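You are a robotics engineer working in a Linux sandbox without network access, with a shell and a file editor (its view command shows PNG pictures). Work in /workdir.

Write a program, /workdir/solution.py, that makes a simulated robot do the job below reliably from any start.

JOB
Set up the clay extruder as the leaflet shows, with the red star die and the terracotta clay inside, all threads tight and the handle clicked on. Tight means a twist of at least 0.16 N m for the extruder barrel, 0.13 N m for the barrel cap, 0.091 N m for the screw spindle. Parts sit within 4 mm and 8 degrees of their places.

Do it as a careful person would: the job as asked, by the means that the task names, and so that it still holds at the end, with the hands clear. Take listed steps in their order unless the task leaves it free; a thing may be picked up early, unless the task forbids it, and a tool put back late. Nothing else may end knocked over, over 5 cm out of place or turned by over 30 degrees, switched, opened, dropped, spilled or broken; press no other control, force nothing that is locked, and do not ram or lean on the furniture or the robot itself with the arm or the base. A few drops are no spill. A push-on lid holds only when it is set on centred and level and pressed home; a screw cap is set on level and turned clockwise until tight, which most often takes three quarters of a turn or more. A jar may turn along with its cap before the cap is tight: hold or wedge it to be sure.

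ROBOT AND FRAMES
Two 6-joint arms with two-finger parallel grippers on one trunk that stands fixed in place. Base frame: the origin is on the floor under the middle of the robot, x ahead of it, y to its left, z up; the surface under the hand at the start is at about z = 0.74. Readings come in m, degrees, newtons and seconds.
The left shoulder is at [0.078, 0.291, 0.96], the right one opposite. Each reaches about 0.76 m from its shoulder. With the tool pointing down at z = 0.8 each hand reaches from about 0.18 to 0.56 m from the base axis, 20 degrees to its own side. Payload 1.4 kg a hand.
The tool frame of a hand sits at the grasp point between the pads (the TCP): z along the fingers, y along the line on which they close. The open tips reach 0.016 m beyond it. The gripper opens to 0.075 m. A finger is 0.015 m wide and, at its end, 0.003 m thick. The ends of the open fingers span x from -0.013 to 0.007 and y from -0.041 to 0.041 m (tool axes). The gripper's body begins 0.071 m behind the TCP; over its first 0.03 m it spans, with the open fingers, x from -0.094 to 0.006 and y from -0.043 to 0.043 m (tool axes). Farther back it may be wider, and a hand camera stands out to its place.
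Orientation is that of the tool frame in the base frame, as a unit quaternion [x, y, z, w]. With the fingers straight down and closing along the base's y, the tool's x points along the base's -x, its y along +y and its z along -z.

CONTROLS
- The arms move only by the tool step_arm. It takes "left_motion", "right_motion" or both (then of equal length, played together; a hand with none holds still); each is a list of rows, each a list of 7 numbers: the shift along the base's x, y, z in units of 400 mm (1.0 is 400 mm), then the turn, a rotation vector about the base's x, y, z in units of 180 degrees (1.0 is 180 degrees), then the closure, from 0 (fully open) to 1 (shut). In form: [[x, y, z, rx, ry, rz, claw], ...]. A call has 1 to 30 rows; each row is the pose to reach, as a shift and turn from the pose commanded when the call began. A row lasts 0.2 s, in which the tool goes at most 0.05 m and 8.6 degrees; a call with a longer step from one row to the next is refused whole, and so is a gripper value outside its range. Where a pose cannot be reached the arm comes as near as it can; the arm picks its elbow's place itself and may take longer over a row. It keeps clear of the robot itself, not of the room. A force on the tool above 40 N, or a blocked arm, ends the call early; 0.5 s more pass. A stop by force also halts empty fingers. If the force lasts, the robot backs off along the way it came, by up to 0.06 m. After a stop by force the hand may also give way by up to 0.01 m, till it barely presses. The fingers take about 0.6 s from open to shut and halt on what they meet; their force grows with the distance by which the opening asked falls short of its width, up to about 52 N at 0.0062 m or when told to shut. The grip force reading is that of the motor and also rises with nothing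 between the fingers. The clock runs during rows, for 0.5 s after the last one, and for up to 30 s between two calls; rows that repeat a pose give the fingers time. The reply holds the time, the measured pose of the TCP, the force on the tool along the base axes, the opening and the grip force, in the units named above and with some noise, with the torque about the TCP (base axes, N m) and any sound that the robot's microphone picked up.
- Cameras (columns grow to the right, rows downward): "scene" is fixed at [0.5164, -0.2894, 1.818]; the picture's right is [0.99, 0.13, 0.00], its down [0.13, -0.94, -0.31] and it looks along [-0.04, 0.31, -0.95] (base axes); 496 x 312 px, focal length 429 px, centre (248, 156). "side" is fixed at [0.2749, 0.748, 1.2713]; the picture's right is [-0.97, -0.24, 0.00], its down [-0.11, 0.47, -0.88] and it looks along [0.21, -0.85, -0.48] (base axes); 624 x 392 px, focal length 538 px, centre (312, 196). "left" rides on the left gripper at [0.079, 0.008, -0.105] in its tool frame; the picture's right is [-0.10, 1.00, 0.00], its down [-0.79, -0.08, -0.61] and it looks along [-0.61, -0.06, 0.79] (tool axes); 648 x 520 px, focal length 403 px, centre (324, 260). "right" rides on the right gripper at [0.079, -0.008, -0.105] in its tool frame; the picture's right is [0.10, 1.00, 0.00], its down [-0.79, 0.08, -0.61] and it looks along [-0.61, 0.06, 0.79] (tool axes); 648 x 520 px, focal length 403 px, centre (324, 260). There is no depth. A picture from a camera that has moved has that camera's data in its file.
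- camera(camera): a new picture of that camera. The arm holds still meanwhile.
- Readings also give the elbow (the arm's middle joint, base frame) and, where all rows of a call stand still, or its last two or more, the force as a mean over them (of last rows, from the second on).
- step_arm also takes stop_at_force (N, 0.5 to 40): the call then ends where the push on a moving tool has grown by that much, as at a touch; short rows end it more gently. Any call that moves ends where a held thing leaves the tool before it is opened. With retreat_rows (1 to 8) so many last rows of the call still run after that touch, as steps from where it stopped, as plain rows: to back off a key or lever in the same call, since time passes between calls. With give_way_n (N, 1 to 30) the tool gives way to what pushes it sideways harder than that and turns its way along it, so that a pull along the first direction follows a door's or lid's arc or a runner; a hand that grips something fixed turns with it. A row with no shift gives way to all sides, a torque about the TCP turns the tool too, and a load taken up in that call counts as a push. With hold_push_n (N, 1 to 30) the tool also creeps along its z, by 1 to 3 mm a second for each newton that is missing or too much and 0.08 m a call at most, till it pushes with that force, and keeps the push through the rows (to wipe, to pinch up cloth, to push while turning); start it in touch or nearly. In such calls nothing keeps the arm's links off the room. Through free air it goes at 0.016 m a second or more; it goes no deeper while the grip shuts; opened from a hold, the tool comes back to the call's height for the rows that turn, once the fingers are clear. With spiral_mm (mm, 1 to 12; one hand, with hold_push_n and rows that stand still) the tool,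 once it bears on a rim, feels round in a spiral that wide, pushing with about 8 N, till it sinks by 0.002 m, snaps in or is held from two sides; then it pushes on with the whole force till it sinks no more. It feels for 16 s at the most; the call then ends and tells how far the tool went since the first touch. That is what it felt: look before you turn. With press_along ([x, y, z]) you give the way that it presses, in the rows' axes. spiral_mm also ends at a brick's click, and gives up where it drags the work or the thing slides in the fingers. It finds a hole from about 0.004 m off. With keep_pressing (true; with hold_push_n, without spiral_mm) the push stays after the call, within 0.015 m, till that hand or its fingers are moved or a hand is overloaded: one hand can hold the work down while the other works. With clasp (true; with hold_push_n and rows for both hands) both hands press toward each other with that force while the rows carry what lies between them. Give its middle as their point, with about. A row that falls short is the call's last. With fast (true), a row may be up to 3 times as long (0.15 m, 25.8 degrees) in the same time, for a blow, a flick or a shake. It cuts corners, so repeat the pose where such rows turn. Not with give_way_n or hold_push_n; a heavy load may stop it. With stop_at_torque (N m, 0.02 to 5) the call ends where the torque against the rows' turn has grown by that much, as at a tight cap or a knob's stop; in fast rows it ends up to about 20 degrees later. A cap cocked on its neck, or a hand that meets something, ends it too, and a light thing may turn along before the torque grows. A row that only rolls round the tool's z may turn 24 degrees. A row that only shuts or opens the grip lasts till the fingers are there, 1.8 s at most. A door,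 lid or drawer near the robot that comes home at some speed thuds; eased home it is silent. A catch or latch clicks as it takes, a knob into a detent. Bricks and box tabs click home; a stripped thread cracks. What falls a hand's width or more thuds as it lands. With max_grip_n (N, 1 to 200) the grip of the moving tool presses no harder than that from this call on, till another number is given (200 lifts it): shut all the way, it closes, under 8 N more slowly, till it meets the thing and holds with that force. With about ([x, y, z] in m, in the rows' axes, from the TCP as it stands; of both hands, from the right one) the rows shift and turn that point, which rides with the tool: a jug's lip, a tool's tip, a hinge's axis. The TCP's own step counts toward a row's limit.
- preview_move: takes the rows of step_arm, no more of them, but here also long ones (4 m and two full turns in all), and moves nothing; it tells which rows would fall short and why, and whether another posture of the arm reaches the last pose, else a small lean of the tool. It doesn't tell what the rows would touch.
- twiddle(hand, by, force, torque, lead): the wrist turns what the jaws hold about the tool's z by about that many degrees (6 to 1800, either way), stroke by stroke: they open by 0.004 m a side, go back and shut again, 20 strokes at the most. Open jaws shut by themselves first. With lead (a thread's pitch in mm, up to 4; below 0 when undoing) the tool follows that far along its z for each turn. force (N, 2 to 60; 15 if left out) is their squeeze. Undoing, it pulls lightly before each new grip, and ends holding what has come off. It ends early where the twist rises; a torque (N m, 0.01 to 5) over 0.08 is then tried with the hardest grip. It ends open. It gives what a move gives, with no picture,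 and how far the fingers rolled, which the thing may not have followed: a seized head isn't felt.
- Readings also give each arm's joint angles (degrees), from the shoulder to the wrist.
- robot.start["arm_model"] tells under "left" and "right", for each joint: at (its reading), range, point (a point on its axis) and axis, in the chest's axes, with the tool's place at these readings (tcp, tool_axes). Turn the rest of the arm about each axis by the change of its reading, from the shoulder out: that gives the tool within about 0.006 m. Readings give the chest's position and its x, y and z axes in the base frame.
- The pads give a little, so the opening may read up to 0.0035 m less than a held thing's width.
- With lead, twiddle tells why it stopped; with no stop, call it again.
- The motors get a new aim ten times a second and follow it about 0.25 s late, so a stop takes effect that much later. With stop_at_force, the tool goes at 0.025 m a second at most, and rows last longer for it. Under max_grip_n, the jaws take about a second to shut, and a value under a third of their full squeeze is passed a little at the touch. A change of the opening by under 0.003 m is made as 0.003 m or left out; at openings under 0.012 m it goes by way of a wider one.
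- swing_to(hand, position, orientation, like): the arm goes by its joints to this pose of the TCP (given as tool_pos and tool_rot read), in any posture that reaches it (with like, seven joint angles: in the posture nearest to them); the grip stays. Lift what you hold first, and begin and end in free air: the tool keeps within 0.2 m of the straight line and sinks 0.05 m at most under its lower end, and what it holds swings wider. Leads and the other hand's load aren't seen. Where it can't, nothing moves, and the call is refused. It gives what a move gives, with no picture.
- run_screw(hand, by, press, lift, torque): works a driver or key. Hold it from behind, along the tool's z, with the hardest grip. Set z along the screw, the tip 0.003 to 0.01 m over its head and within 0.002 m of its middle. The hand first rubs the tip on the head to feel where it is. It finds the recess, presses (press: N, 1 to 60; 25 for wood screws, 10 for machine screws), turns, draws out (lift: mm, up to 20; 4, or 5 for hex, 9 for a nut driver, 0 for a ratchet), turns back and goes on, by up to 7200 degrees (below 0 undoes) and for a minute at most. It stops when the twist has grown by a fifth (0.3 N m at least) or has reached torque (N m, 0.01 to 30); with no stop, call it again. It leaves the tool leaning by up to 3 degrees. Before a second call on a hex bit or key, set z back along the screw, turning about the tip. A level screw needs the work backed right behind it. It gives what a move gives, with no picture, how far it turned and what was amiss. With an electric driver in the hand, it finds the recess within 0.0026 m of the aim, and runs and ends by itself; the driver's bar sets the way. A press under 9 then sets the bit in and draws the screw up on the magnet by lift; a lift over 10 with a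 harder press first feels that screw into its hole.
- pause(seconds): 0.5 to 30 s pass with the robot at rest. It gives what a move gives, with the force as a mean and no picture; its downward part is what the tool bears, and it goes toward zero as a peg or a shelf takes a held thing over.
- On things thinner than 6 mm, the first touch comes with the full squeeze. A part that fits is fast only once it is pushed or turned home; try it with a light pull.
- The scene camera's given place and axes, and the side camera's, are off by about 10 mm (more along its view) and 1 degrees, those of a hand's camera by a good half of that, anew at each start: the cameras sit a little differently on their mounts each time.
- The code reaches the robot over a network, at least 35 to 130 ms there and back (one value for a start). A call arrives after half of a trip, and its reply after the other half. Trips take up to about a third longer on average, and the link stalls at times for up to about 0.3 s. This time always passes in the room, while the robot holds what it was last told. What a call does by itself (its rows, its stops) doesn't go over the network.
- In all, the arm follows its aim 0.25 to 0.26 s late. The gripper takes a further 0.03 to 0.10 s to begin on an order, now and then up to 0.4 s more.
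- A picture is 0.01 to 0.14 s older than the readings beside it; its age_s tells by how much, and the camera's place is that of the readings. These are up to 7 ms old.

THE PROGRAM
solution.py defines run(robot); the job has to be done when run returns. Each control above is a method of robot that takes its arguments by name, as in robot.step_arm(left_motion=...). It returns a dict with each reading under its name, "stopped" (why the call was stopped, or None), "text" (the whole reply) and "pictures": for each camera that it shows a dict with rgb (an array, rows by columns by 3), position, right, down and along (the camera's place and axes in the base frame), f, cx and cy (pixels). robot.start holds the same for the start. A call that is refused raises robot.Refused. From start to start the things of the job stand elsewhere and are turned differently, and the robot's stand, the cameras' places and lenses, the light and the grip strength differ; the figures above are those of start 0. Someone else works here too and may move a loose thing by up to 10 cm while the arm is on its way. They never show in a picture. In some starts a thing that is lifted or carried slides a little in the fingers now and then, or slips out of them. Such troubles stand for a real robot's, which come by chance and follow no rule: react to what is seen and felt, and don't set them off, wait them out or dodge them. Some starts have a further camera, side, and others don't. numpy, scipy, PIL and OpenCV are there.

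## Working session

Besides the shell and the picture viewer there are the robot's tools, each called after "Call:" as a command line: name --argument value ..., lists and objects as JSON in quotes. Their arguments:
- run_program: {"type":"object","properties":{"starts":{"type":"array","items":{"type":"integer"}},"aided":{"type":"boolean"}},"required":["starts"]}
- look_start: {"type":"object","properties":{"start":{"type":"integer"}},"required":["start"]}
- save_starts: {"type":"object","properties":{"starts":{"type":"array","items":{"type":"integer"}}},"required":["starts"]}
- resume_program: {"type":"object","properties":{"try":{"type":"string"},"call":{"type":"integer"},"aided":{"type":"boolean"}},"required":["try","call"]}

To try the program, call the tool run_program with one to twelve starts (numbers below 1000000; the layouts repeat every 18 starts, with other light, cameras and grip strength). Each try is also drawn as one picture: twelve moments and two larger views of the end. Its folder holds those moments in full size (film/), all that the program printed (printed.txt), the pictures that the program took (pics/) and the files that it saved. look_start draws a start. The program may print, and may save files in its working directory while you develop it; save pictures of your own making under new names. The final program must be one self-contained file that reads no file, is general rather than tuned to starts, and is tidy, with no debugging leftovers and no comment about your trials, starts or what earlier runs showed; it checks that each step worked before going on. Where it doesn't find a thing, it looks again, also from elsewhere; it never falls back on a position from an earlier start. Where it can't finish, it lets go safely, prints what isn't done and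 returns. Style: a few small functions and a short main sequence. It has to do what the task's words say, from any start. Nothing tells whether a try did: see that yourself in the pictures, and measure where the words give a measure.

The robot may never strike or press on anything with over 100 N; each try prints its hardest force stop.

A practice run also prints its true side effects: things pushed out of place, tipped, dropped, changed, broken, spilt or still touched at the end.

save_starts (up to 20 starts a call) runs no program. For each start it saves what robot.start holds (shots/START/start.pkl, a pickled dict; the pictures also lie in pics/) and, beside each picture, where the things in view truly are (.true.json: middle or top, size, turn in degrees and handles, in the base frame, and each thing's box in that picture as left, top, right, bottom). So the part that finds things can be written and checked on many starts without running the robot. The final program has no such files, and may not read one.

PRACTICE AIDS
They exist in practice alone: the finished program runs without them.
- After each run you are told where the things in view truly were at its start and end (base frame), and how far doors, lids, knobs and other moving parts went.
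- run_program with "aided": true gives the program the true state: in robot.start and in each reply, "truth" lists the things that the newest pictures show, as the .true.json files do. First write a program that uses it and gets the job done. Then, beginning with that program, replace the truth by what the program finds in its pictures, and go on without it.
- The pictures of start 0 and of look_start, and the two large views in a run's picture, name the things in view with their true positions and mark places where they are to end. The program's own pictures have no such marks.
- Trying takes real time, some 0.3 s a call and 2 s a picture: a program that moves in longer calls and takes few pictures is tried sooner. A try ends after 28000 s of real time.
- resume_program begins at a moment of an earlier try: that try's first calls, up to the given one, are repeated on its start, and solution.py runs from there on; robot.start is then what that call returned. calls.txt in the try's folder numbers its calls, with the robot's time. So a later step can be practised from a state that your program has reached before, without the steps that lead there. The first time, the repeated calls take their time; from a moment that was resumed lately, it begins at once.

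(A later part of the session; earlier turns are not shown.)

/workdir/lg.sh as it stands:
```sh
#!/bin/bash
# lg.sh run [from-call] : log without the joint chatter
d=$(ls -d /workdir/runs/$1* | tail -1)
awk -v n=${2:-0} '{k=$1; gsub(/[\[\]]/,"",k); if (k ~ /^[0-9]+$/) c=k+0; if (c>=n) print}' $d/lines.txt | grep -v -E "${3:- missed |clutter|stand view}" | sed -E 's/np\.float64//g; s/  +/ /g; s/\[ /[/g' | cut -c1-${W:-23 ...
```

Call:
run_program --starts '[108,109,110,111,112,113]' --aided true

```text
start 108: the program ran to its end; ended at 1841 s after 885 calls; force stops 0; side effects: none; picture: runs/027_start108/film.png
truly, at the start (base frame, m): star die middle [0.417, 0.231, 0.746], turned 12.0 degrees; terracotta clay roll middle [0.62, 0.171, 0.765], turned -174.0 degrees; brass piston middle [0.517, -0.14, 0.751], turned -46.0 degrees; extruder barrel middle [0.594, 0.253, 0.759], turned -176.0 degrees; barrel cap middle [0.617, -0.208, 0.751], turned -57.0 degrees; screw spindle middle [0.43, -0.179, 0.753], turned -119.0 degrees; tee handle middle [0.375, 0.129, 0.752], turned 101.0 degrees; square die middle [0.475, 0.23, 0.746], turned -70.0 degrees; stamper channel middle [0.48, -0.541, 0.762], turned -86.0 degrees; extruder stand middle [0.512, 0.05, 0.773], turned -90.0 degrees; strap die middle [0.475, 0.29, 0.746], turned -70.0 degrees; letter e block middle [0.555, -0.51, 0.754], turned -90.0 degrees; letter a block middle [0.555, -0.57, 0.754], turned 86.0 degrees; spindle block middle [0.55, -0.075, 0.755], turned -90.0 degrees; stamper cradle middle [0.495, -0.75, 0.755], turned -90.0 degrees
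truly, at the end (base frame, m): star die middle [0.51, 0.051, 0.808], turned -7.0 degrees; terracotta clay roll middle [0.509, 0.05, 0.84], turned -177.0 degrees; brass piston middle [0.51, 0.05, 0.876], turned -64.0 degrees; extruder barrel middle [0.51, 0.05, 0.844], turned 176.0 degrees; barrel cap middle [0.51, 0.05, 0.893], turned 16.0 degrees; screw spindle middle [0.51, 0.05, 0.928], turned -128.0 degrees; tee handle middle [0.51, 0.05, 0.968], turned 151.0 degrees; strap die middle [0.475, 0.29, 0.746], turned -70.0 degrees; stamper channel middle [0.48, -0.541, 0.762], turned -86.0 degrees; square die middle [0.475, 0.23, 0.746], turned -70.0 degrees; letter e block middle [0.555, -0.51, 0.754], turned -90.0 degrees; letter a block middle [0.555, -0.57, 0.754], turned 86.0 degrees
Setback: there is no way to take the cap
Setback: there is no way to take the spindle
Setback: the handle is not in its place
Setback: the handle is not to be seen
Setback: the handle is not to be seen
Setback: the handle is not to be seen
Setback: the handle is not to be seen
Setback: the handle is not to be seen
Setback: the handle is not to be seen
Setback: the handle is not to be seen
Not built in: handle

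start 109: the program ran to its end; ended at 1580 s after 714 calls; force stops 1, the hardest at 40 N; side effects: none; picture: runs/027_start109/film.png
truly, at the start (base frame, m): star die middle [0.502, -0.171, 0.746], turned -18.0 degrees; terracotta clay roll middle [0.679, 0.133, 0.765], turned 135.0 degrees; brass piston middle [0.582, 0.215, 0.751], turned 153.0 degrees; extruder barrel middle [0.481, 0.344, 0.759], turned 159.0 degrees; barrel cap middle [0.516, -0.096, 0.751], turned 166.0 degrees; screw spindle middle [0.68, -0.121, 0.753], turned -149.0 degrees; tee handle middle [0.45, 0.037, 0.752], turned 65.0 degrees; square die middle [0.525, 0.23, 0.746], turned -70.0 degrees; extruder stand middle [0.562, 0.05, 0.773], turned -90.0 degrees; strap die middle [0.525, 0.29, 0.746], turned -70.0 degrees; spindle block middle [0.6, -0.075, 0.755], turned -90.0 degrees
truly, at the end (base frame, m): star die middle [0.561, 0.05, 0.808], turned 5.0 degrees; terracotta clay roll middle [0.561, 0.05, 0.84], turned 119.0 degrees; brass piston middle [0.56, 0.051, 0.876], turned 118.0 degrees; extruder barrel middle [0.56, 0.05, 0.844], turned -64.0 degrees; barrel cap middle [0.56, 0.05, 0.893], turned -143.0 degrees; screw spindle middle [0.56, 0.05, 0.928], turned 22.0 degrees; tee handle middle [0.56, 0.05, 0.968], turned 152.0 degrees; strap die middle [0.525, 0.29, 0.746], turned -70.0 degrees; stamper channel middle [0.53, -0.541, 0.762], turned -86.0 degrees; square die middle [0.525, 0.23, 0.746], turned -70.0 degrees; letter e block middle [0.605, -0.51, 0.754], turned -90.0 degrees; letter a block middle [0.605, -0.57, 0.754], turned 86.0 degrees
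Setback: the left arm was stopped: stopped in row 5 (left hand): the held thing left the tool; the commanded pose is now the measured one
Setback: the barrel is not in the hand
Setback: the right arm was stopped: stopped in row 4 (right hand): the force on the tool passed its limit at 40 N (the readings are from after the stop); the commanded pose is now the measured one
Setback: the spindle is not where it was
Setback: the right arm was stopped: stopped in row 7 (right hand): the held thing left the tool; the commanded pose is now the measured one
Setback: the spindle is not in the hand
Setback: the spindle is not where it was
Setback: the fingers missed the handle
Setback: the handle is not in its place
Setback: the handle is not to be seen
Not built in: handle

start 110: the program ran to its end; ended at 1439 s after 604 calls; force stops 0; side effects: none; picture: runs/027_start110/film.png
truly, at the start (base frame, m): star die middle [0.484, 0.381, 0.746], turned 152.0 degrees; terracotta clay roll middle [0.382, 0.273, 0.765], turned -44.0 degrees; brass piston middle [0.721, 0.172, 0.751], turned -42.0 degrees; extruder barrel middle [0.629, 0.367, 0.759], turned 42.0 degrees; barrel cap middle [0.679, -0.062, 0.751], turned -166.0 degrees; screw spindle middle [0.447, 0.151, 0.753], turned 173.0 degrees; tee handle middle [0.447, 0.038, 0.752], turned -56.0 degrees; stamper channel middle [0.48, -0.341, 0.762], turned -86.0 degrees; strap die middle [0.475, 0.49, 0.746], turned -70.0 degrees; stamper cradle middle [0.495, -0.55, 0.755], turned -90.0 degrees; letter a block middle [0.555, -0.37, 0.754], turned 86.0 degrees; letter e block middle [0.555, -0.31, 0.754], turned -90.0 degrees; square die middle [0.475, 0.43, 0.746], turned -70.0 degrees
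truly, at the end (base frame, m): star die middle [0.504, 0.252, 0.808], turned 176.0 degrees; terracotta clay roll middle [0.503, 0.253, 0.84], turned -55.0 degrees; brass piston middle [0.504, 0.252, 0.876], turned -20.0 degrees; extruder barrel middle [0.504, 0.252, 0.844], turned 155.0 degrees; barrel cap middle [0.504, 0.252, 0.893], turned -93.0 degrees; screw spindle middle [0.504, 0.252, 0.928], turned -153.0 degrees; tee handle middle [0.504, 0.252, 0.968], turned -6.0 degrees; stamper channel middle [0.48, -0.341, 0.762], turned -86.0 degrees; square die middle [0.475, 0.43, 0.746], turned -70.0 degrees; strap die middle [0.475, 0.49, 0.746], turned -70.0 degrees; stamper cradle middle [0.495, -0.55, 0.755], turned -90.0 degrees; extruder stand middle [0.507, 0.252, 0.773], turned -98.0 degrees; letter a block middle [0.555, -0.37, 0.754], turned 86.0 degrees; letter e block middle [0.555, -0.31, 0.754], turned -90.0 degrees
Setback: there is no way to take the cap
The extruder is set up.

start 111: the program ran to its end; ended at 1663 s after 768 calls; force stops 0; side effects: none; picture: runs/027_start111/film.png
truly, at the start (base frame, m): star die middle [0.448, 0.016, 0.746], turned -137.0 degrees; terracotta clay roll middle [0.639, 0.371, 0.765], turned 42.0 degrees; brass piston middle [0.668, -0.069, 0.751], turned -170.0 degrees; extruder barrel middle [0.366, 0.218, 0.759], turned 157.0 degrees; barrel cap middle [0.593, -0.054, 0.751], turned 162.0 degrees; screw spindle middle [0.544, 0.302, 0.753], turned 62.0 degrees; tee handle middle [0.395, -0.067, 0.752], turned -132.0 degrees; strap die middle [0.475, 0.39, 0.746], turned -70.0 degrees; square die middle [0.475, 0.33, 0.746], turned -70.0 degrees; spindle block middle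 [0.55, 0.025, 0.755], turned -90.0 degrees; stamper channel middle [0.48, -0.441, 0.762], turned -86.0 degrees; extruder stand middle [0.512, 0.15, 0.773], turned -90.0 degrees; letter e block middle [0.555, -0.41, 0.754], turned -90.0 degrees
truly, at the end (base frame, m): star die middle [0.51, 0.15, 0.808], turned -116.0 degrees; terracotta clay roll middle [0.509, 0.149, 0.84], turned 5.0 degrees; brass piston middle [0.51, 0.15, 0.876], turned -113.0 degrees; extruder barrel middle [0.51, 0.15, 0.844], turned -177.0 degrees; barrel cap middle [0.51, 0.15, 0.893], turned -152.0 degrees; screw spindle middle [0.51, 0.15, 0.928], turned -165.0 degrees; tee handle middle [0.51, 0.15, 0.968], turned -19.0 degrees; stamper channel middle [0.48, -0.441, 0.762], turned -86.0 degrees; strap die middle [0.475, 0.39, 0.746], turned -70.0 degrees; square die middle [0.475, 0.33, 0.746], turned -70.0 degrees; letter e block middle [0.555, -0.41, 0.754], turned -90.0 degrees; letter a block middle [0.555, -0.47, 0.754], turned 86.0 degrees; stamper cradle middle [0.495, -0.65, 0.755], turned -90.0 degrees; extruder stand middle [0.513, 0.15, 0.773], turned -91.0 degrees
Setback: there is no way to take the piston
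Setback: the handle is not in its place
Setback: the handle is not to be seen
Setback: the handle is not to be seen
Setback: the handle is not to be seen
Setback: the handle is not to be seen
Setback: the handle is not to be seen
Setback: the handle is not to be seen
Setback: the handle is not to be seen
Setback: the handle is not to be seen
Not built in: handle

start 112: the program ran to its end; ended at 1228 s after 509 calls; force stops 0; side effects: none; picture: runs/027_start112/film.png
truly, at the start (base frame, m): star die middle [0.4, 0.062, 0.746], turned -131.0 degrees; terracotta clay roll middle [0.634, 0.176, 0.765], turned 84.0 degrees; brass piston middle [0.469, 0.174, 0.751], turned 15.0 degrees; extruder barrel middle [0.555, 0.219, 0.759], turned 63.0 degrees; barrel cap middle [0.373, -0.211, 0.751], turned 73.0 degrees; screw spindle middle [0.609, -0.045, 0.753], turned -29.0 degrees; tee handle middle [0.497, -0.151, 0.752], turned -179.0 degrees; square die middle [0.475, 0.23, 0.746], turned -70.0 degrees; strap die middle [0.475, 0.29, 0.746], turned -70.0 degrees; extruder stand middle [0.512, 0.05, 0.773], turned -90.0 degrees; stamper channel middle [0.48, -0.541, 0.762], turned -86.0 degrees; letter e block middle [0.555, -0.51, 0.754], turned -90.0 degrees; letter a block middle [0.555, -0.57, 0.754], turned 86.0 degrees; spindle block middle [0.55, -0.075, 0.755], turned -90.0 degrees
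truly, at the end (base frame, m): star die middle [0.51, 0.051, 0.808], turned -123.0 degrees; terracotta clay roll middle [0.512, 0.051, 0.84], turned 64.0 degrees; brass piston middle [0.511, 0.05, 0.876], turned 5.0 degrees; extruder barrel middle [0.511, 0.051, 0.844], turned -171.0 degrees; barrel cap middle [0.511, 0.051, 0.893], turned 139.0 degrees; screw spindle middle [0.609, -0.045, 0.753], turned -29.0 degrees; tee handle middle [0.497, -0.151, 0.752], turned -179.0 degrees; strap die middle [0.475, 0.29, 0.746], turned -70.0 degrees; stamper channel middle [0.48, -0.541, 0.762], turned -86.0 degrees; square die middle [0.475, 0.23, 0.746], turned -70.0 degrees; letter e block middle [0.555, -0.51, 0.754], turned -90.0 degrees; letter a block middle [0.555, -0.57, 0.754], turned 86.0 degrees
  return _methods._mean(a, axis=axis, dtype=dtype,
  ret = ret.dtype.type(ret / rcount)
Setback: the barrel is not in the hand
Setback: there is no way to take the spindle
Setback: there is no way to take the spindle
Setback: there is no way to take the spindle
Setback: there is no way to take the spindle
Setback: there is no way to take the spindle
Setback: there is no way to take the spindle
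Setback: there is no way to take the spindle
Setback: there is no way to take the spindle
Setback: there is no way to take the spindle
Not built in: spindle, handle

start 113: the program ran to its end; ended at 1233 s after 519 calls; force stops 0; side effects: none; picture: runs/027_start113/film.png
truly, at the start (base frame, m): star die middle [0.582, 0.206, 0.746], turned -100.0 degrees; terracotta clay roll middle [0.345, 0.219, 0.765], turned -43.0 degrees; brass piston middle [0.4, 0.113, 0.751], turned -89.0 degrees; extruder barrel middle [0.414, 0.429, 0.759], turned 157.0 degrees; barrel cap middle [0.373, -0.005, 0.751], turned 1.0 degrees; screw spindle middle [0.337, 0.098, 0.753], turned 85.0 degrees; tee handle middle [0.635, -0.003, 0.752], turned -29.0 degrees; extruder stand middle [0.462, 0.3, 0.773], turned -90.0 degrees; spindle block middle [0.5, 0.175, 0.755], turned -90.0 degrees; stamper channel middle [0.43, -0.291, 0.762], turned -86.0 degrees; square die middle [0.425, 0.48, 0.746], turned -70.0 degrees; letter e block middle [0.505, -0.26, 0.754], turned -90.0 degrees; strap die middle [0.425, 0.54, 0.746], turned -70.0 degrees; letter a block middle [0.505, -0.32, 0.754], turned 86.0 degrees
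truly, at the end (base frame, m): star die middle [0.457, 0.304, 0.808], turned -83.0 degrees; terracotta clay roll middle [0.458, 0.303, 0.84], turned -24.0 degrees; brass piston middle [0.458, 0.304, 0.876], turned -57.0 degrees; extruder barrel middle [0.457, 0.304, 0.844], turned -135.0 degrees; barrel cap middle [0.457, 0.304, 0.893], turned 78.0 degrees; screw spindle middle [0.457, 0.304, 0.928], turned -149.0 degrees; tee handle middle [0.457, 0.304, 0.968], turned 1.0 degrees; square die middle [0.425, 0.48, 0.746], turned -70.0 degrees; stamper channel middle [0.43, -0.291, 0.762], turned -86.0 degrees; stamper cradle middle [0.445, -0.5, 0.755], turned -90.0 degrees; extruder stand middle [0.46, 0.304, 0.773], turned -95.0 degrees; strap die middle [0.425, 0.54, 0.746], turned -70.0 degrees; letter a block middle [0.505, -0.32, 0.754], turned 86.0 degrees; letter e block middle [0.505, -0.26, 0.754], turned -90.0 degrees; spindle block middle [0.5, 0.175, 0.755], turned -90.0 degrees
Setback: the fingers missed the barrel
Setback: the left arm was stopped: out of reach
The extruder is set up.
```

```bash
cd /workdir; X='missed|settle |probe|stroke|  back|stand view|confirm|  fit|find |TRUTH'; for s in 108 110; do echo "=== $s"; W=190 ./lg.sh 027_start$s 0 "$X" | awk '/SETBACK the handle is not in/{print; exit} {print}' | grep -v -E "both|sunk|landed|settled|miss |gap|laid"; done
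```

```text
=== 108
[14] stand [(np.float32(0.76), array([523., 58.]), 0), (np.float32(0.72), array([522., 58.]), 0), (np.float32(0.06), array([604., 275.]), -60), (np.float32(0.05), array([413., -107.]), -48)]
[32] left calibrated 11 0.73 [-0.05 0.27 -0.34 0.44 -1.79 -1.08] [509.63 38.18 740. ] -0.8
[57] right calibrated 11 0.78 [-1.31 0.55 -0.3 -2.78 -0.59 1.91] [509.63 38.18 740. ] -0.8
[58] stand [(np.float32(0.76), array([513., 37.]), 0), (np.float32(0.73), array([514., 40.]), 0), (np.float32(0.15), array([901., -127.]), 60), (np.float32(0.13), array([906., -129.]), 60)]
[58] CHECKPOINT survey58 58 t 102.7
[58] PICK die left 0.99 25 0 t 58.7
[60] pregrasp [1.1 -2.4 -2.1 0. 0. -0.5]
[65] CHECKPOINT die_held 65 t 128.2
[84] CHECKPOINT die 84 t 160.8
[84] PICK barrel left 1.0 -75 0 t 158.7
[87] pregrasp [-2.3 -4.4 -0.9 -0. -0. -0.3]
[102] PICK barrel left 0.91 60 0 t 193.6
[104] pregrasp [-3.6 1.8 -1. 0. -0. 0.2]
[110] CHECKPOINT barrel_held 110 t 216.2
[124] first [-0.9 0.4 62.2 0. 0.4 -64.3] [-9.4, 2.6, 4.4] [-0.08, 0.02, 0.17]
[194] CHECKPOINT barrel 194 t 426.1
[194] PICK clay left 0.98 30 0 t 426.1
[197] pregrasp [0.3 -4.8 -2.3 0. -0. 1.2]
[204] CHECKPOINT clay_held 204 t 452.1
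[226] CHECKPOINT clay 226 t 488.6
[226] PICK piston left 0.8 45 0 t 486.6
[229] pregrasp [1.5 -1.6 0.4 0. 0. -1.5]
[237] CHECKPOINT piston_held 237 t 509.4
[256] CHECKPOINT piston 256 t 545.4
[256] PICK cap right 1.0 25 0 t 545.4
[259] pregrasp [-2.3 1.4 -0. -0. -0. 0.1]
[276] PICK cap right 1.0 0 0 t 590.4
[278] pregrasp [0.7 0.7 -0.4 0. 0. -0.8]
[292] PICK cap right 1.0 0 0 t 619.5
[294] pregrasp [0.5 0.3 0.3 0. 0. 0.1]
[309] PICK cap right 1.0 0 0 t 647.2
[311] pregrasp [-0.3 0.2 -0.2 0. 0. 0.5]
[324] PICK cap right 1.0 0 0 t 673.0
[326] pregrasp [-1.2 1.2 0.5 -0. -0. -0.5]
[343] PICK cap right 1.0 0 0 t 705.6
[345] pregrasp [0.3 0.7 -0.2 0. 0. -1.5]
[362] SETBACK there is no way to take the cap
[388] stand [(np.float32(0.68), array([512., 40.]), 0), (np.float32(0.67), array([512., 40.]), 0), (np.float32(0.38), array([760., 251.]), 0), (np.float32(0.15), array([756., 305.]), 0)]
[388] CHECKPOINT survey388 388 t 778.2
[388] PICK cap left 0.99 25 0 t 768.2
[390] pregrasp [0.4 -1.5 -0.4 -0. -0. 0.4]
[399] CHECKPOINT cap_held 399 t 813.8
[415] first [-0.6 1.8 146.3 0.2 -0.5 -66.8] [-12.9, 5.2, -0.7] [0.09, -0.19, 0.14]
[478] CHECKPOINT cap 478 t 1010.3
[478] PICK spindle right 0.98 75 0 t 859.8
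[481] pregrasp [-1.8 4. -5.4 -0. 0. 1.3]
[499] PICK spindle right 0.98 90 0 t 1053.0
[501] pregrasp [0.9 -0.1 -0.5 -0. 0. 0.7]
[514] PICK spindle right 0.99 90 0 t 1080.6
[516] pregrasp [0.9 -0.6 -0.6 -0. 0. 0. ]
[532] PICK spindle right 1.0 90 0 t 1112.8
[534] pregrasp [1.9 2.7 -4.6 -0. 0. -1.1]
[548] PICK spindle right 0.99 90 0 t 1141.3
[550] pregrasp [3.1 2.1 -5.8 -0. 0. -0.3]
[568] PICK spindle right 1.0 90 0 t 1177.3
[570] pregrasp [2.7 2.3 -5.9 -0. 0. 0.3]
[588] SETBACK there is no way to take the spindle
[614] stand [(np.float32(0.69), array([511., 37.]), 0), (np.float32(0.69), array([515., 39.]), 0), (np.float32(0.08), array([746., 263.]), 12), (np.float32(0.07), array([262., 42.]), 18)]
[614] CHECKPOINT survey614 614 t 1255.2
[614] PICK spindle left 0.93 75 0 t 1243.6
[616] pregrasp [0.6 1.9 -0.4 -0. 0. 1.5]
[621] CHECKPOINT spindle_held 621 t 1272.5
[634] first [-0.1 1.1 159.5 -0.3 0.3 -64.7] [-7.7, 2.0, 2.6] [-0.27, -0.15, 0.11]
[709] CHECKPOINT spindle 709 t 1532.4
[709] PICK handle left 0.96 30 0 t 1532.4
[712] pregrasp [0.9 -0. 0.6 0. 0. 0.2]
[718] CHECKPOINT handle_held 718 t 1561.2
[731] press 8 [-0.7 -0.4 216.6 0.2 0.1 -29.9] [2.9, -1.3, 7.7] False
[732] press 12 [-0.7 -0.4 215.5 0.1 -0. -29.9] [2.0, 0.3, 11.1] False
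[733] press 16 [0.9 1.9 214.7 0.1 0. -29.6] [1.0, -1.0, 14.6] False
[734] press 20 [-1.4 -0.5 213.6 0.4 -0. -29.6] [1.3, 0.0, 17.3] False
[735] press 24 [0. 2.8 211.7 0.6 -0.2 -29.3] [-3.0, 1.7, 20.5] True
[741] SETBACK the handle is not in its place
=== 110
[14] stand [(np.float32(0.71), array([496., 254.]), 0), (np.float32(0.69), array([500., 248.]), 0), (np.float32(0.37), array([813., 316.]), 0), (np.float32(0.02), array([494., -300.]), 48)]
[32] left calibrated 11 0.69 [0.01 0.18 -0.16 -1.43 0.22 -0.47] [514.17 251.18 740. ] -0.0
[57] right calibrated 10 0.64 [0.13 0.87 -0.11 2.44 1.9 -2.06] [514.17 251.18 740. ] -0.0
[58] stand [(np.float32(0.81), array([515., 252.]), 0), (np.float32(0.77), array([516., 250.]), 0), (np.float32(0.35), array([842., 320.]), 0), (np.float32(0.21), array([794., -390.]), 6)]
[58] CHECKPOINT survey58 58 t 100.4
[58] PICK die left 0.96 25 0 t 58.1
[60] pregrasp [0.6 -1.8 0.2 0. 0. -0.1]
[66] CHECKPOINT die_held 66 t 127.3
[86] CHECKPOINT die 86 t 161.8
[86] PICK barrel left 0.6 130 -20 t 159.8
[89] pregrasp [0.9 3. -0.2 -0. 0. -0.8]
[104] PICK barrel left 0.94 60 0 t 207.9
[106] pregrasp [-2.3 -1.6 -0.5 0. -0. 3. ]
[111] CHECKPOINT barrel_held 111 t 225.8
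[124] first [1.1 3.8 62.4 -0. 0.2 -39.5] [-6.6, -0.5, 4.7] [0.04, 0.2, 0.19]
[193] CHECKPOINT barrel 193 t 447.5
[193] PICK clay left 0.99 25 0 t 447.5
[196] pregrasp [1.6 0.1 -0.8 0. -0. 0.3]
[203] CHECKPOINT clay_held 203 t 474.0
[223] CHECKPOINT clay 223 t 509.9
[223] PICK piston left 0.97 50 0 t 507.9
[226] pregrasp [1.1 -4. -0.5 0. 0. 2.4]
[237] CHECKPOINT piston_held 237 t 543.1
[256] CHECKPOINT piston 256 t 585.4
[256] PICK cap right 0.57 45 0 t 585.4
[259] pregrasp [-2.1 0.2 -2.8 -0. -0. -1.4]
[276] PICK cap right 1.0 0 0 t 630.1
[278] pregrasp [-0.7 2.7 -0.7 0. -0. 3.1]
[291] PICK cap right 1.0 15 0 t 662.2
[293] pregrasp [-1.3 0.1 0.3 0. -0. -0.3]
[311] PICK cap right 1.0 0 0 t 696.2
[313] pregrasp [-0.6 0.4 -0.1 0. -0. -0.5]
[326] PICK cap right 1.0 15 0 t 721.6
[328] pregrasp [1.6 -0.9 0.4 0. 0. -0.2]
[341] PICK cap right 1.0 15 0 t 747.4
[343] pregrasp [0.1 -0.2 0.2 0. 0. 0.1]
[358] SETBACK there is no way to take the cap
[384] stand [(np.float32(0.76), array([508., 253.]), -6), (np.float32(0.73), array([507., 253.]), -6), (np.float32(0.39), array([835., 319.]), 0), (np.float32(0.39), array([798., -414.]), 6)
[384] CHECKPOINT survey384 384 t 817.5
[384] PICK cap left 0.99 25 0 t 807.6
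[386] pregrasp [-1.2 -0.1 1.9 -0. -0. 1.5]
[391] CHECKPOINT cap_held 391 t 843.0
[406] first [0.4 2.4 145.2 -0. 0.1 -40. ] [-8.2, -0.5, -0.6] [-0.09, 0.17, 0.13]
[469] CHECKPOINT cap 469 t 1038.4
[469] PICK spindle left 0.59 90 0 t 1038.4
[472] pregrasp [3.3 -1.6 -5.2 0. 0. -0.1]
[478] CHECKPOINT spindle_held 478 t 1063.3
[493] first [0.5 1.6 159.2 -0. 0.7 -40.1] [-5.4, -2.2, 2.8] [-0.11, -0.18, 0.13]
[570] CHECKPOINT spindle 570 t 1358.9
[570] PICK handle left 0.98 25 0 t 1358.9
[573] pregrasp [-3.3 0.5 2. 0. 0. 0. ]
[578] CHECKPOINT handle_held 578 t 1383.7
[591] press 8 [-0.2 -0.2 217.1 -0.5 0. -5.9] [7.0, -0.1, 10.1] False
[592] press 12 [-0.4 -0.3 215.7 0.1 -0. -5.9] [-7.3, 1.6, 9.4] False
[593] press 16 [-0.1 0. 215. 0.4 -0.1 -5.9] [-6.2, 1.5, 15.0] False
[594] press 20 [-0.8 -0.9 214.2 -0. 0.1 -5.9] [2.3, 0.6, 19.6] True
[600] CHECKPOINT handle 600 t 1423.7
```

```bash
cd /workdir && for s in 108 109 110 111 113; do echo "=== $s"; W=190 ./lg.sh 027_start$s 0 'missed|settle ' | grep -A9 -E "press .*True" ; done
```

```text
=== 108
[735] press 24 [0. 2.8 211.7 0.6 -0.2 -29.3] [-3.0, 1.7, 20.5] True
[735] TRUTH handle [-0.5 0. 216. ] 151.0 0 stand [513. 50.] -90.0
[741] fit tower [0.35, 0.15, 0.25, 0.29, 0.31, 0.16, 0.32] [-2.7 2.4 -1.3 -0. -0. -0. ]
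[741] both [0.34 0.31 0.32 0.94] part [-0.6 0.9 213.7 4.9 0.2] tower [507.9 39.9 738.8]
[741] TRUTH handle [-0.5 0. 216. ] 151.0 0 stand [513. 50.] -90.0
[741] SETBACK the handle is not in its place
[765] stand [(np.float32(0.68), array([512., 40.]), 0), (np.float32(0.65), array([515., 38.]), 0), (np.float32(0.36), array([755., 250.]), 0), (np.float32(0.18), array([763., 302.]), 0)]
[765] find handle []
[765] CHECKPOINT survey765 765 t 1648.3
[765] SETBACK the handle is not to be seen
=== 109
[684] press 16 [-3.1 -7. 209.7 -0.5 -1.9 -28.2] [-11.6, 10.4, 17.8] True
[684] TRUTH handle [-0.5 -1. 216. ] 152.0 0 stand [563. 50.] -89.0
[690] fit tower [0.97] [-1.2 -3.6 0.6 0. 0. 0. ]
[690] both [0.08 0.4 0.99 0.96] part [0.5 1.2 215.3 1.8 0.6] tower [554. 39.4 741.7]
[690] TRUTH handle [-0.5 0. 216. ] 152.0 0 stand [563. 50.] -89.0
[690] SETBACK the handle is not in its place
[714] stand [(np.float32(0.75), array([551., 37.]), 0), (np.float32(0.73), array([552., 40.]), 0), (np.float32(0.42), array([789., 286.]), 6), (np.float32(0.1), array([787., 349.]), 6)]
[714] find handle []
[714] CHECKPOINT survey714 714 t 1579.8
[714] SETBACK the handle is not to be seen
=== 110
[594] press 20 [-0.8 -0.9 214.2 -0. 0.1 -5.9] [2.3, 0.6, 19.6] True
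[594] TRUTH handle [-0.5 0. 216. ] -6.0 1 stand [507. 252.] -98.0
[600] fit tower [0.72, 0.75, 0.16, 0.73, 0.7, 0.23, 0.14] [-0.2 1.6 -0.2 -0. -0. 0. ]
[600] both [0.29 0.78 0.82 0.95] part [-0. 0.5 216.6 0.5 0.3] tower [508. 253.9 740.1]
[600] TRUTH handle [-0.5 0. 216. ] -6.0 0 stand [507. 252.] -98.0
[600] CHECKPOINT handle 600 t 1423.7
=== 111
[598] press 28 [-2.2 -2.3 209.9 0.7 -0.2 -18.4] [0.0, 2.2, 21.2] True
[598] TRUTH handle [-0.5 0. 216. ] -19.0 0 stand [513. 150.] -91.0
[604] fit tower [0.89] [-0.3 -0.6 -0.4 0. 0. 0.1]
[604] both [0.22 0.56 0.89 0.97] part [0.1 -0.1 216.3 0.4 0.4] tower [508.4 156.6 740.3]
[604] TRUTH handle [-0.5 0. 216. ] -19.0 0 stand [513. 150.] -91.0
[604] SETBACK the handle is not in its place
[628] stand [(np.float32(0.74), array([509., 158.]), 0), (np.float32(0.72), array([509., 158.]), 0), (np.float32(0.3), array([815., 184.]), -6), (np.float32(0.29), array([817., 186.]), -6)]
[628] find handle []
[628] CHECKPOINT survey628 628 t 1429.1
[628] SETBACK the handle is not to be seen
=== 113
[509] press 16 [1.6 -1. 211.4 0.4 0.2 0. ] [-11.4, 0.9, 13.5] True
[509] TRUTH handle [1.5 -1. 217. ] 1.0 2 stand [460. 304.] -95.0
[515] fit tower [0.83] [0.7 1.7 0. -0. 0. 0. ]
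[515] both [0.93 0.98 0.93 0.88] part [-0.1 -0. 216.7 0.4 0.3] tower [459.2 298.2 740.9]
[515] TRUTH handle [-0.5 0. 216. ] 1.0 0 stand [460. 304.] -95.0
[515] CHECKPOINT handle 515 t 1220.7
```

```bash
cd /workdir && X='missed|settle |probe|stroke|  back|stand view|find |sunk|landed|settled|stand \[\(|calibrated'; echo == 109; W=200 ./lg.sh 027_start109 0 "$X" | awk '/SETBACK|STOPPED/{for(i=7;i>0;i--) if(NR-i>last) print b[(NR-i)%8]; print; last=NR; n=2; next} {b[NR%8]=$0; if(n>0){print; last=NR; n--}}' | head -90
```

```text
== 109
[87] confirm barrel 0.62 0.85 [478. 336. 758.]
[87] TRUTH barrel [481. 344. 759.] 159.0 95 model [477.8 336.2 757.8]
[87] pregrasp [2.4 -1.1 -0.6 -0. -0. 0.1]
[91] miss [0.5 0.1 1.6 -0.1 0.1 0.8]
[92] gap 29.4
[94] fit barrel [0.88] [1.3 -0.8 -0.5 -0.3 -0.7 0. ]
[94] TRUTH barrel [480. 345. 801.] 152.0 95 model [478.6 335.9 798.9]
[95] left STOPPED stopped in row 5 (left hand): the held thing left the tool; the commanded pose is now the measured one []
[95] SETBACK the left arm was stopped: stopped in row 5 (left hand): the held thing left the tool; the commanded pose is now the measured one
[99] SETBACK the barrel is not in the hand
[122] confirm barrel 0.6 0.36 [430. 288. 756.]
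[122] confirm barrel 0.59 0.93 [419. 285. 758.]
[161] fit tower [0.86] [-0.9 -1.1 -0.4 0. 0. -0.1]
[161] both [0.79 0.96 0.85 0.82] part [-0. -0. 63.1 -0.1 -0.3] tower [553.7 38.1 737.5]
[161] TRUTH barrel [0.5 0. 62.5] -65.0 0 stand [562. 50.] -90.0
[162] first [1. 4. 62.5 -0.5 0. -62.3] [-11.0, 2.8, 4.3] [0.05, -0.07, 0.16]
[168] fit tower [0.88] [0.9 2.4 1.1 -0. 0. 0. ]
[168] both [0.89 0.96 0.95 0.86] part [-0.3 -0.3 63.4 -0.6 -0.3] tower [554.8 40.7 738.5]
[168] TRUTH barrel [0.5 0. 62.5] -135.0 0 stand [562. 50.] -90.0
[175] left STOPPED stopped in row 15 (left hand): the torque grew by the amount asked; the commanded pose is now the measured one []
[193] fit tower [0.9] [0.4 0.3 2.5 -0. -0. -0.1]
[193] both [0.76 1. 0.9 0.86] part [-0.1 0.1 60.6 -0.1 -0.4] tower [555.1 41.1 741.1]
[378] both [1. 1. 1. 0.89] part [0.1 -0. 141.1 0.1 0.1] tower [554.3 39.2 740.1]
[378] TRUTH cap [-0.5 0. 142. ] -145.0 0 stand [563. 50.] -90.0
[378] CHECKPOINT cap 378 t 823.5
[378] PICK spindle right 0.99 135 0 t 672.5
[381] confirm spindle 0.56 0.75 [673. -134. 750.]
[381] TRUTH spindle [680. -121. 753.] -149.0 90 model [672.6 -134.1 750.1]
[381] pregrasp [2.2 -5.5 -2.6 -0. 0. 0.8]
[383] right STOPPED stopped in row 4 (right hand): the force on the tool passed its limit at 40 N (the readings are from after the stop); the commanded pose is now the measured one []
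[383] SETBACK the right arm was stopped: stopped in row 4 (right hand): the force on the tool passed its limit at 40 N (the readings are from after the stop); the commanded pose is now the measured on
[410] confirm handle 0.73 1.0 [445. 30. 751.]
[410] confirm handle 0.77 0.95 [444. 29. 752.]
[410] CHECKPOINT survey410 410 t 880.8
[410] PICK spindle right 0.99 135 0 t 880.8
[412] confirm spindle 0.59 0.24 [656. -141. 751.]
[412] TRUTH spindle [680. -121. 753.] -149.0 90 model [655.5 -140.8 751.1]
[412] pregrasp [-18.6 -9.2 -0.4 -0. 0. -0.1]
[412] PICK spindle right 0.99 130 0 t 901.0
[414] confirm spindle 0.48 0.29 [669. -136. 748.]
[414] SETBACK the spindle is not where it was
[437] confirm handle 0.75 1.0 [444. 28. 752.]
[437] confirm handle 0.78 1.0 [443. 28. 752.]
[458] TRUTH spindle [342. -80. 754.] -88.0 90 model [334.6 -86. 750.2]
[458] PICK spindle right 0.98 90 0 t 999.4
[460] confirm spindle 0.57 0.4 [342. -85. 748.]
[460] TRUTH spindle [342. -80. 754.] -88.0 90 model [341.7 -84.6 748.5]
[460] pregrasp [7. 3.1 -1.8 -0. 0. -2.4]
[464] miss [-0.6 -0.6 -0.6 -0.2 0.3 0.2]
[465] gap 25.4
[466] right STOPPED stopped in row 7 (right hand): the held thing left the tool; the commanded pose is now the measured one []
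[466] SETBACK the right arm was stopped: stopped in row 7 (right hand): the held thing left the tool; the commanded pose is now the measured one
[470] SETBACK the spindle is not in the hand
[493] confirm handle 0.72 1.0 [445. 30. 751.]
[493] confirm handle 0.77 1.0 [444. 29. 752.]
[493] confirm spindle 0.14 0.33 [492. -112. 753.]
[493] confirm spindle 0.18 0.23 [537. -313. 753.]
[493] confirm spindle 0.19 0.39 [533. -341. 753.]
[493] confirm spindle 0.14 0.17 [543. -311. 753.]
[493] CHECKPOINT survey493 493 t 1061.9
[493] PICK spindle left 0.94 90 0 t 1051.2
[495] confirm spindle 0.36 0.21 [322. -13. 752.]
[495] SETBACK the spindle is not where it was
[518] confirm handle 0.75 1.0 [444. 29. 752.]
[518] confirm handle 0.78 1.0 [443. 28. 752.]
[683] press 12 [-0.3 -0.2 214.4 0. 1.1 -27.9] [0.7, -2.8, 11.6] False
[683] TRUTH handle [0.5 0. 217. ] 152.0 2 stand [563. 50.] -89.0
[684] press 16 [-3.1 -7. 209.7 -0.5 -1.9 -28.2] [-11.6, 10.4, 17.8] True
[684] TRUTH handle [-0.5 -1. 216. ] 152.0 0 stand [563. 50.] -89.0
[690] fit tower [0.97] [-1.2 -3.6 0.6 0. 0. 0. ]
[690] both [0.08 0.4 0.99 0.96] part [0.5 1.2 215.3 1.8 0.6] tower [554. 39.4 741.7]
[690] TRUTH handle [-0.5 0. 216. ] 152.0 0 stand [563. 50.] -89.0
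[690] SETBACK the handle is not in its place
[714] CHECKPOINT survey714 714 t 1579.8
[714] SETBACK the handle is not to be seen
```

```bash
cd /workdir && X='missed|settle |probe|stroke|  back|stand view|find |sunk|landed|settled|stand \[\(|calibrated'; for s in 112 113; do echo == $s; W=200 ./lg.sh 027_start$s 0 "$X" | awk '/SETBACK|STOPPED/{for(i=7;i>0;i--) if(NR-i>last) print b[(NR-i)%8]; print; last=NR; n=1; next} {b[NR%8]=$0; if(n>0){print; last=NR; n--}}' | head -34; done; for s in 110 113; do echo == $s; grep -E "stand \[[0-9]" runs/027_start$s/lines.txt | sed -E 's/^(\[[0-9]+\]) +([A-Za-z]+) +([a-z]+).*stand (\[.*)$/\1 \2 \3 \4/' | awk '{k=$(NF-2)$(NF-1)$NF; if(k!=p) print; p=k}' | tr '\n' ';'; echo; done
```

```text
== 112
[110] miss [-1. 0.8 -0.1 0.1 0.5 -0.5]
[111] gap 29.1
[113] fit barrel [0.79, 0.59, 0.78, 0.68, 0.78, 0.35, 0.67, 0.58] [0.4 -0.9 0.8 0.4 0.7 0.3]
[113] TRUTH barrel [335. 123. 802.] -93.0 94 model [339.9 117.8 804.9]
[113] CHECKPOINT barrel_held 113 t 215.1
[117] fit tower [0.07, 0.0, 0.02, 0.09, 0.03, 0.05, 0.02] [-0.4 -0.2 -4.1 0. 0. 0. ]
[117] fit barrel [0.09, 0.1, 0.15, 0.16, 0.11, 0.08, 0.14, 0.2] [3.1 0.6 -4.1 -0.2 2.1 0.1]
[117] SETBACK the barrel is not in the hand
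[141] confirm barrel 0.4 0.24 [403. -244. 758.]
[145] TRUTH barrel [-0.5 0. 62.5] -169.0 0 stand [513. 50.] -90.0
[164] fit tower [0.88] [-0.9 -3.8 1.3 0. 0. -0.2]
[164] both [0.73 0.98 0.91 0.82] part [0. 0.1 61.1 -0.3 -0.3] tower [518.5 42.5 741.4]
[164] TRUTH barrel [-0.5 0. 60.5] 155.0 0 stand [513. 50.] -90.0
[182] fit tower [0.93] [0.4 0.7 0. -0. 0. 0. ]
[182] both [0.7 0.98 1. 0.86] part [-0.1 0.4 59. -0.2 -0.3] tower [519. 43.1 741.4]
[182] TRUTH barrel [-0.5 0. 58.5] 117.0 0 stand [513. 50.] -90.0
[193] left STOPPED stopped in row 15 (left hand): the torque grew by the amount asked; the commanded pose is now the measured one []
[201] fit tower [0.95] [0.8 2.5 -1.4 -0. -0. -0.8]
[326] fit tower [0.91] [-0.3 0.7 1. 0. -0. -0.1]
[326] both [0.98 1. 0.84 0.94] part [-0.1 0.1 142.1 -0.4 0.1] tower [519.3 44.6 743.2]
[326] TRUTH cap [0.5 0. 143. ] -5.0 0 stand [513. 51.] -91.0
[345] fit tower [1.0] [0.5 0.5 -0. 0. 0. 0. ]
[345] both [1. 1. 1. 0.94] part [-0. -0. 141.4 0.2 -0.2] tower [520.1 45.1 741.4]
[345] TRUTH cap [0.5 0. 142. ] 139.0 0 stand [513. 51.] -91.0
[345] CHECKPOINT cap 345 t 764.5
[345] SETBACK there is no way to take the spindle
[369] confirm handle 0.68 0.92 [505. -159. 751.]
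[369] confirm spindle 0.15 0.16 [443. -81. 753.]
[369] confirm spindle 0.14 0.26 [443. -81. 753.]
[369] confirm spindle 0.14 0.12 [504. -300. 753.]
[369] confirm spindle 0.14 0.16 [515. -224. 753.]
[369] confirm spindle 0.14 0.21 [514. -218. 753.]
[369] confirm spindle 0.14 0.24 [510. -227. 753.]
[369] CHECKPOINT survey369 369 t 829.5
== 113
[124] fit barrel [0.85] [2.5 -2.7 -1.5 -0.5 -0.3 0.5]
[124] TRUTH barrel [412. 423. 799.] 51.0 95 model [416.2 417.7 797.9]
[126] fit barrel [0.79, 0.4, 0.69, 0.5, 0.52, 0.5, 0.42, 0.56] [-0.1 0.1 0.6 0.4 -0.1 -0. ]
[129] laid [-1.7 0.1 -1.3 0.1 0.8 -0.6] [1.8, 2.2, 7.2]
[132] confirm barrel 0.69 0.81 [298. 320. 758.]
[132] TRUTH barrel [297. 326. 759.] 168.0 95 model [297.7 319.9 758.2]
[132] PICK barrel left 0.91 60 0 t 270.6
[133] left STOPPED None ["left hand out of reach, approached as far as the arm can: row 10 (row 10: the arm would meet the robot's body; short by 0.002 m and 3.0 degrees)"]
[133] SETBACK the left arm was stopped: out of reach
[157] confirm barrel 0.69 0.72 [298. 322. 756.]
== 110
[70] TRUTH die [512. 250.] -90.0;[80] TRUTH die [513. 250.] -90.0;[123] TRUTH barrel [512. 250.] -90.0;[133] probe t [513. 250.] -90.0;[184] stroke t [507. 251.] -97.0;[535] stroke t [508. 251.] -97.0;[563] stroke t [507. 252.] -98.0;
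== 113
[71] TRUTH die [462. 300.] -90.0;[79] TRUTH die [463. 300.] -90.0;[179] TRUTH barrel [462. 300.] -90.0;[189] probe t [463. 300.] -90.0;[377] probe t [463. 300.] -91.0;[475] stroke t [460. 304.] -95.0;
```

```bash
cd /workdir && W=200 ./lg.sh 027_start110 176 'missed|settle ' | head -16; echo; W=200 ./lg.sh 027_start113 468 'missed|settle ' | head -16; echo;  W=200 ./lg.sh 027_start113 0 'missed|settle |stand|confirm|find' | sed -n '/PICK barrel/,/SETBACK/p' | head -14; echo; W=200 ./lg.sh 027_start112 113 'settle |stand |confirm|find' | head -16; echo; W=200 ./lg.sh 027_start109 378 'stand |confirm|find' | head -12;  W=200 ./lg.sh 027_start109 655 'missed|stand |confirm|find' | grep -B8 -A1 "missed the"
```

```text
[176] back t 409.8 43.9 [-0.2 0.3 0.2] gap 55.0 F [-1.2, 0.0, -0.2] Mz -0.03 z 57.5 -170.0 0 stand [513. 250.] -90.0
[177] probe t 411.9 39.9 [0.7 -1. -1. ] gap 29.3 F [5.0, -3.3, 5.6] Mz 0.2 z 57.5 -174.0 0 stand [513. 250.] -90.0
[178] stroke t 416.3 -56.0 [10. -14. -1.8] gap 26.6 F [-3.1, -8.6, 3.9] Mz 0.5 z 56.5 163.0 0 stand [513. 250.] -90.0
[180] back t 423.1 44.1 [0.1 -0.1 -0.3] gap 54.6 F [-0.9, 1.0, -0.6] Mz -0.01 z 56.5 163.0 0 stand [513. 250.] -90.0
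[181] probe t 425.2 40.8 [1.9 0.1 -1.9] gap 29.3 F [4.7, -4.5, 7.4] Mz 0.45 z 56.5 163.0 0 stand [513. 250.] -90.0
[182] probe t 426.4 36.5 [2.7 0.7 -2.1] gap 29.1 F [5.1, -4.6, 5.7] Mz 0.35 z 56.5 163.0 0 stand [513. 250.] -90.0
[183] probe t 427.7 32.0 [3.8 0.9 -2.2] gap 28.6 F [5.7, -3.3, 5.2] Mz 0.17 z 56.5 163.0 0 stand [513. 250.] -90.0
[184] stroke t 432.5 -56.1 [7.6 -16.3 -3. ] gap 26.1 F [-4.3, -8.6, 4.4] Mz 0.59 z 56.5 156.0 0 stand [507. 251.] -97.0
[187] fit tower [0.07, 0.0, 0.13, 0.27, 0.0, 0.0, 0.5] [-11.8 -7.8 1.4 -0. 0. 0.3]
[187] both [0.11 0.93 0.2 0.46] part [1.1 1.8 55.7 0.2 0.6] tower [502.2 243.3 741. ]
[187] TRUTH barrel [0.5 0. 56.5] 156.0 0 stand [507. 251.] -97.0
[188] back t 441.5 43.8 [0.2 -1.2 0.2] gap 55.0 F [-3.3, 1.4, -0.9] Mz -0.07 z 56.5 156.0 0 stand [507. 251.] -97.0
[189] probe t 443.6 41.5 [-1.9 1.4 -2. ] gap 28.6 F [2.7, -4.7, 7.6] Mz 0.65 z 56.5 156.0 0 stand [507. 251.] -97.0
[193] fit tower [0.0, 0.0, 0.0, 0.0, 0.0, 0.07, 0.07] [0. 0. 0. 0. 0. -0.]
[193] both [0.4 0.93 0. 0.67] part [0.4 -0.5 57.3 -0.1 1.1] tower [501.2 245. 740. ]
[193] TRUTH barrel [0.5 0. 56.5] 156.0 0 stand [507. 251.] -97.0

[468] fit tower [1.0] [-0. 0.9 0. -0. -0. -0.1]
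[468] both [0.84 0.82 0.99 0.86] part [0. 0.1 150.6 0.6 -1.1] tower [462.8 294.3 740.5]
[468] TRUTH spindle [0.5 0. 149.5] 28.0 0 stand [463. 300.] -91.0
[469] back t 1113.2 48.9 [-0.1 -1.1 0.3] gap 51.5 F [-2.3, 1.6, -1.6] Mz -0.09 z 149.5 28.0 0 stand [463. 300.] -91.0
[470] probe t 1115.4 44.4 [0.8 -1.1 -1.1] gap 25.5 F [2.7, -5.1, 8.2] Mz 0.12 z 149.5 24.0 0 stand [463. 300.] -91.0
[471] stroke t 1119.5 -50.6 [0.1 0.7 -1.2] gap 25.5 F [-7.8, -3.9, 6.0] Mz 0.09 z 148.5 -71.0 0 stand [463. 300.] -91.0
[473] back t 1126.0 49.2 [-0.5 0.7 -1. ] gap 51.5 F [-0.9, 0.4, -1.1] Mz -0.01 z 148.5 -71.0 0 stand [463. 300.] -91.0
[474] probe t 1128.3 44.6 [1.1 -0.8 -2.4] gap 26.0 F [4.6, -3.7, 8.9] Mz 0.12 z 148.5 -75.0 0 stand [463. 300.] -91.0
[475] stroke t 1132.6 -49.0 [-0.4 1.6 -2.4] gap 25.5 F [-7.3, -6.5, 6.1] Mz 0.8 z 148.5 -150.0 0 stand [460. 304.] -95.0
[477] back t 1139.1 48.9 [1.2 -0.8 0.7] gap 51.5 F [-0.4, 1.8, -1.0] Mz -0.08 z 148.5 -149.0 0 stand [460. 304.] -95.0
[478] probe t 1141.2 46.5 [-1.9 3.5 -1.3] gap 25.3 F [1.1, -5.5, 7.8] Mz 0.73 z 148.5 -150.0 0 stand [460. 304.] -95.0
[482] fit tower [1.0] [-3.5 3.4 -0.7 -0. -0. 0. ]
[482] both [0.74 0.85 1. 0.73] part [-0. -0.2 149.4 -0.1 0.3] tower [459.4 297.8 739.8]
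[482] TRUTH spindle [-0.5 0. 148.5] -150.0 0 stand [460. 304.] -95.0
[482] CHECKPOINT spindle 482 t 1145.0
[482] PICK handle left 0.98 45 0 t 1145.0

[85] PICK barrel left 0.16 -120 0 t 165.6
[88] TRUTH barrel [414. 429. 759.] 157.0 95 model [417.1 423.7 759.5]
[88] pregrasp [2.4 0. 0.3 -0. -0. -0. ]
[92] miss [0.1 -0.4 -0.4 -0.4 -0.1 -0.5]
[93] gap 39.3
[116] CHECKPOINT survey116 116 t 224.8
[116] PICK barrel left 0.11 -90 -35 t 214.5
[118] TRUTH barrel [415. 431. 759.] 103.0 95 model [419.2 425.8 758.7]
[118] pregrasp [4.3 0.3 -0.6 -0. -0. -0.3]
[121] miss [-0.5 1.1 -0.9 0.1 0.2 -0.6]
[122] gap 28.5
[124] fit barrel [0.85] [2.5 -2.7 -1.5 -0.5 -0.3 0.5]
[124] TRUTH barrel [412. 423. 799.] 51.0 95 model [416.2 417.7 797.9]
[126] fit barrel [0.79, 0.4, 0.69, 0.5, 0.52, 0.5, 0.42, 0.56] [-0.1 0.1 0.6 0.4 -0.1 -0. ]

[113] fit barrel [0.79, 0.59, 0.78, 0.68, 0.78, 0.35, 0.67, 0.58] [0.4 -0.9 0.8 0.4 0.7 0.3]
[113] TRUTH barrel [335. 123. 802.] -93.0 94 model [339.9 117.8 804.9]
[113] CHECKPOINT barrel_held 113 t 215.1
[114] left missed [-0.1 -0.29 0.04 -2.19 0.56 -0.1 ] run [-1. 9. 9. -9. -0.9 -0.5]
[115] right missed [0.18 -0.33 0.43 -0.29 0.23 0.14] run [9. 7.5 -9. -9. -9. -9. ]
[117] fit tower [0.07, 0.0, 0.02, 0.09, 0.03, 0.05, 0.02] [-0.4 -0.2 -4.1 0. 0. 0. ]
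[117] fit barrel [0.09, 0.1, 0.15, 0.16, 0.11, 0.08, 0.14, 0.2] [3.1 0.6 -4.1 -0.2 2.1 0.1]
[117] SETBACK the barrel is not in the hand
[118] right missed [0.23 0.43 -0.18 -0.17 0.14 0.36] run [-9. -7.9 9. 9. 9. 9. ]
[119] left missed [-0.06 -0.11 0.01 1.44 -0.1 0.02] run [0. 0. 0. 0. 0. 0.]
[120] left missed [0.07 0.92 -0.04 -0.19 0.37 -0.12] run [2.6 -7.6 2.8 5.9 2.4 1.4]
[121] left missed [0.33 0.15 0.11 -0.37 -0.4 0.23] run [-9. -9. -9. 9. -9. -9.]
[122] left missed [0.13 -0.64 0.54 -0.49 -0.19 0.44] run [6.4 0.1 1.5 2.4 0.2 4. ]
[124] left missed [0.29 0.28 0.57 -0.27 0.03 -0.1 ] run [1. -5.6 -4. -4.9 -2.2 1.4]
[126] left missed [0.08 0.17 0.12 -0.12 0.03 -0.18] run [1.1 -3.9 -1.9 -7.5 -1.5 1.3]
[128] left missed [-0.42 0.12 -0.58 0.22 -0.01 0.22] run [9. 9. -9. 9. 2. 9.]

[378] fit tower [1.0] [-0.5 -2. -0. 0. -0. -0. ]
[378] both [1. 1. 1. 0.89] part [0.1 -0. 141.1 0.1 0.1] tower [554.3 39.2 740.1]
[378] CHECKPOINT cap 378 t 823.5
[378] PICK spindle right 0.99 135 0 t 672.5
[379] left missed [-0. 0.84 -0.1 -0.31 -0.22 0.01] run [-9. -9. 9. 9. -9. -9.]
[380] right missed [-0.44 6.73 -14.38 8.38 -0.13 -0.77] run [-3.6 9. -9. -9. 8.9 9. ]
[381] TRUTH spindle [680. -121. 753.] -149.0 90 model [672.6 -134.1 750.1]
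[381] pregrasp [2.2 -5.5 -2.6 -0. 0. 0.8]
[382] right missed [-0.16 5.6 -12.03 5.91 -0.09 -0.28] run [-1.1 9. -9. 3.6 -1.1 -1.8]
[382] settle [8.03 -0.03 1.05 0.01 -0.3 0.03] 8.1
[383] right STOPPED stopped in row 4 (right hand): the force on the tool passed its limit at 40 N (the readings are from after the stop); the commanded pose is now the measured one []
[383] SETBACK the right arm was stopped: stopped in row 4 (right hand): the force on the tool passed its limit at 40 N (the readings are from after the stop); the commanded pose is now the measured on
```

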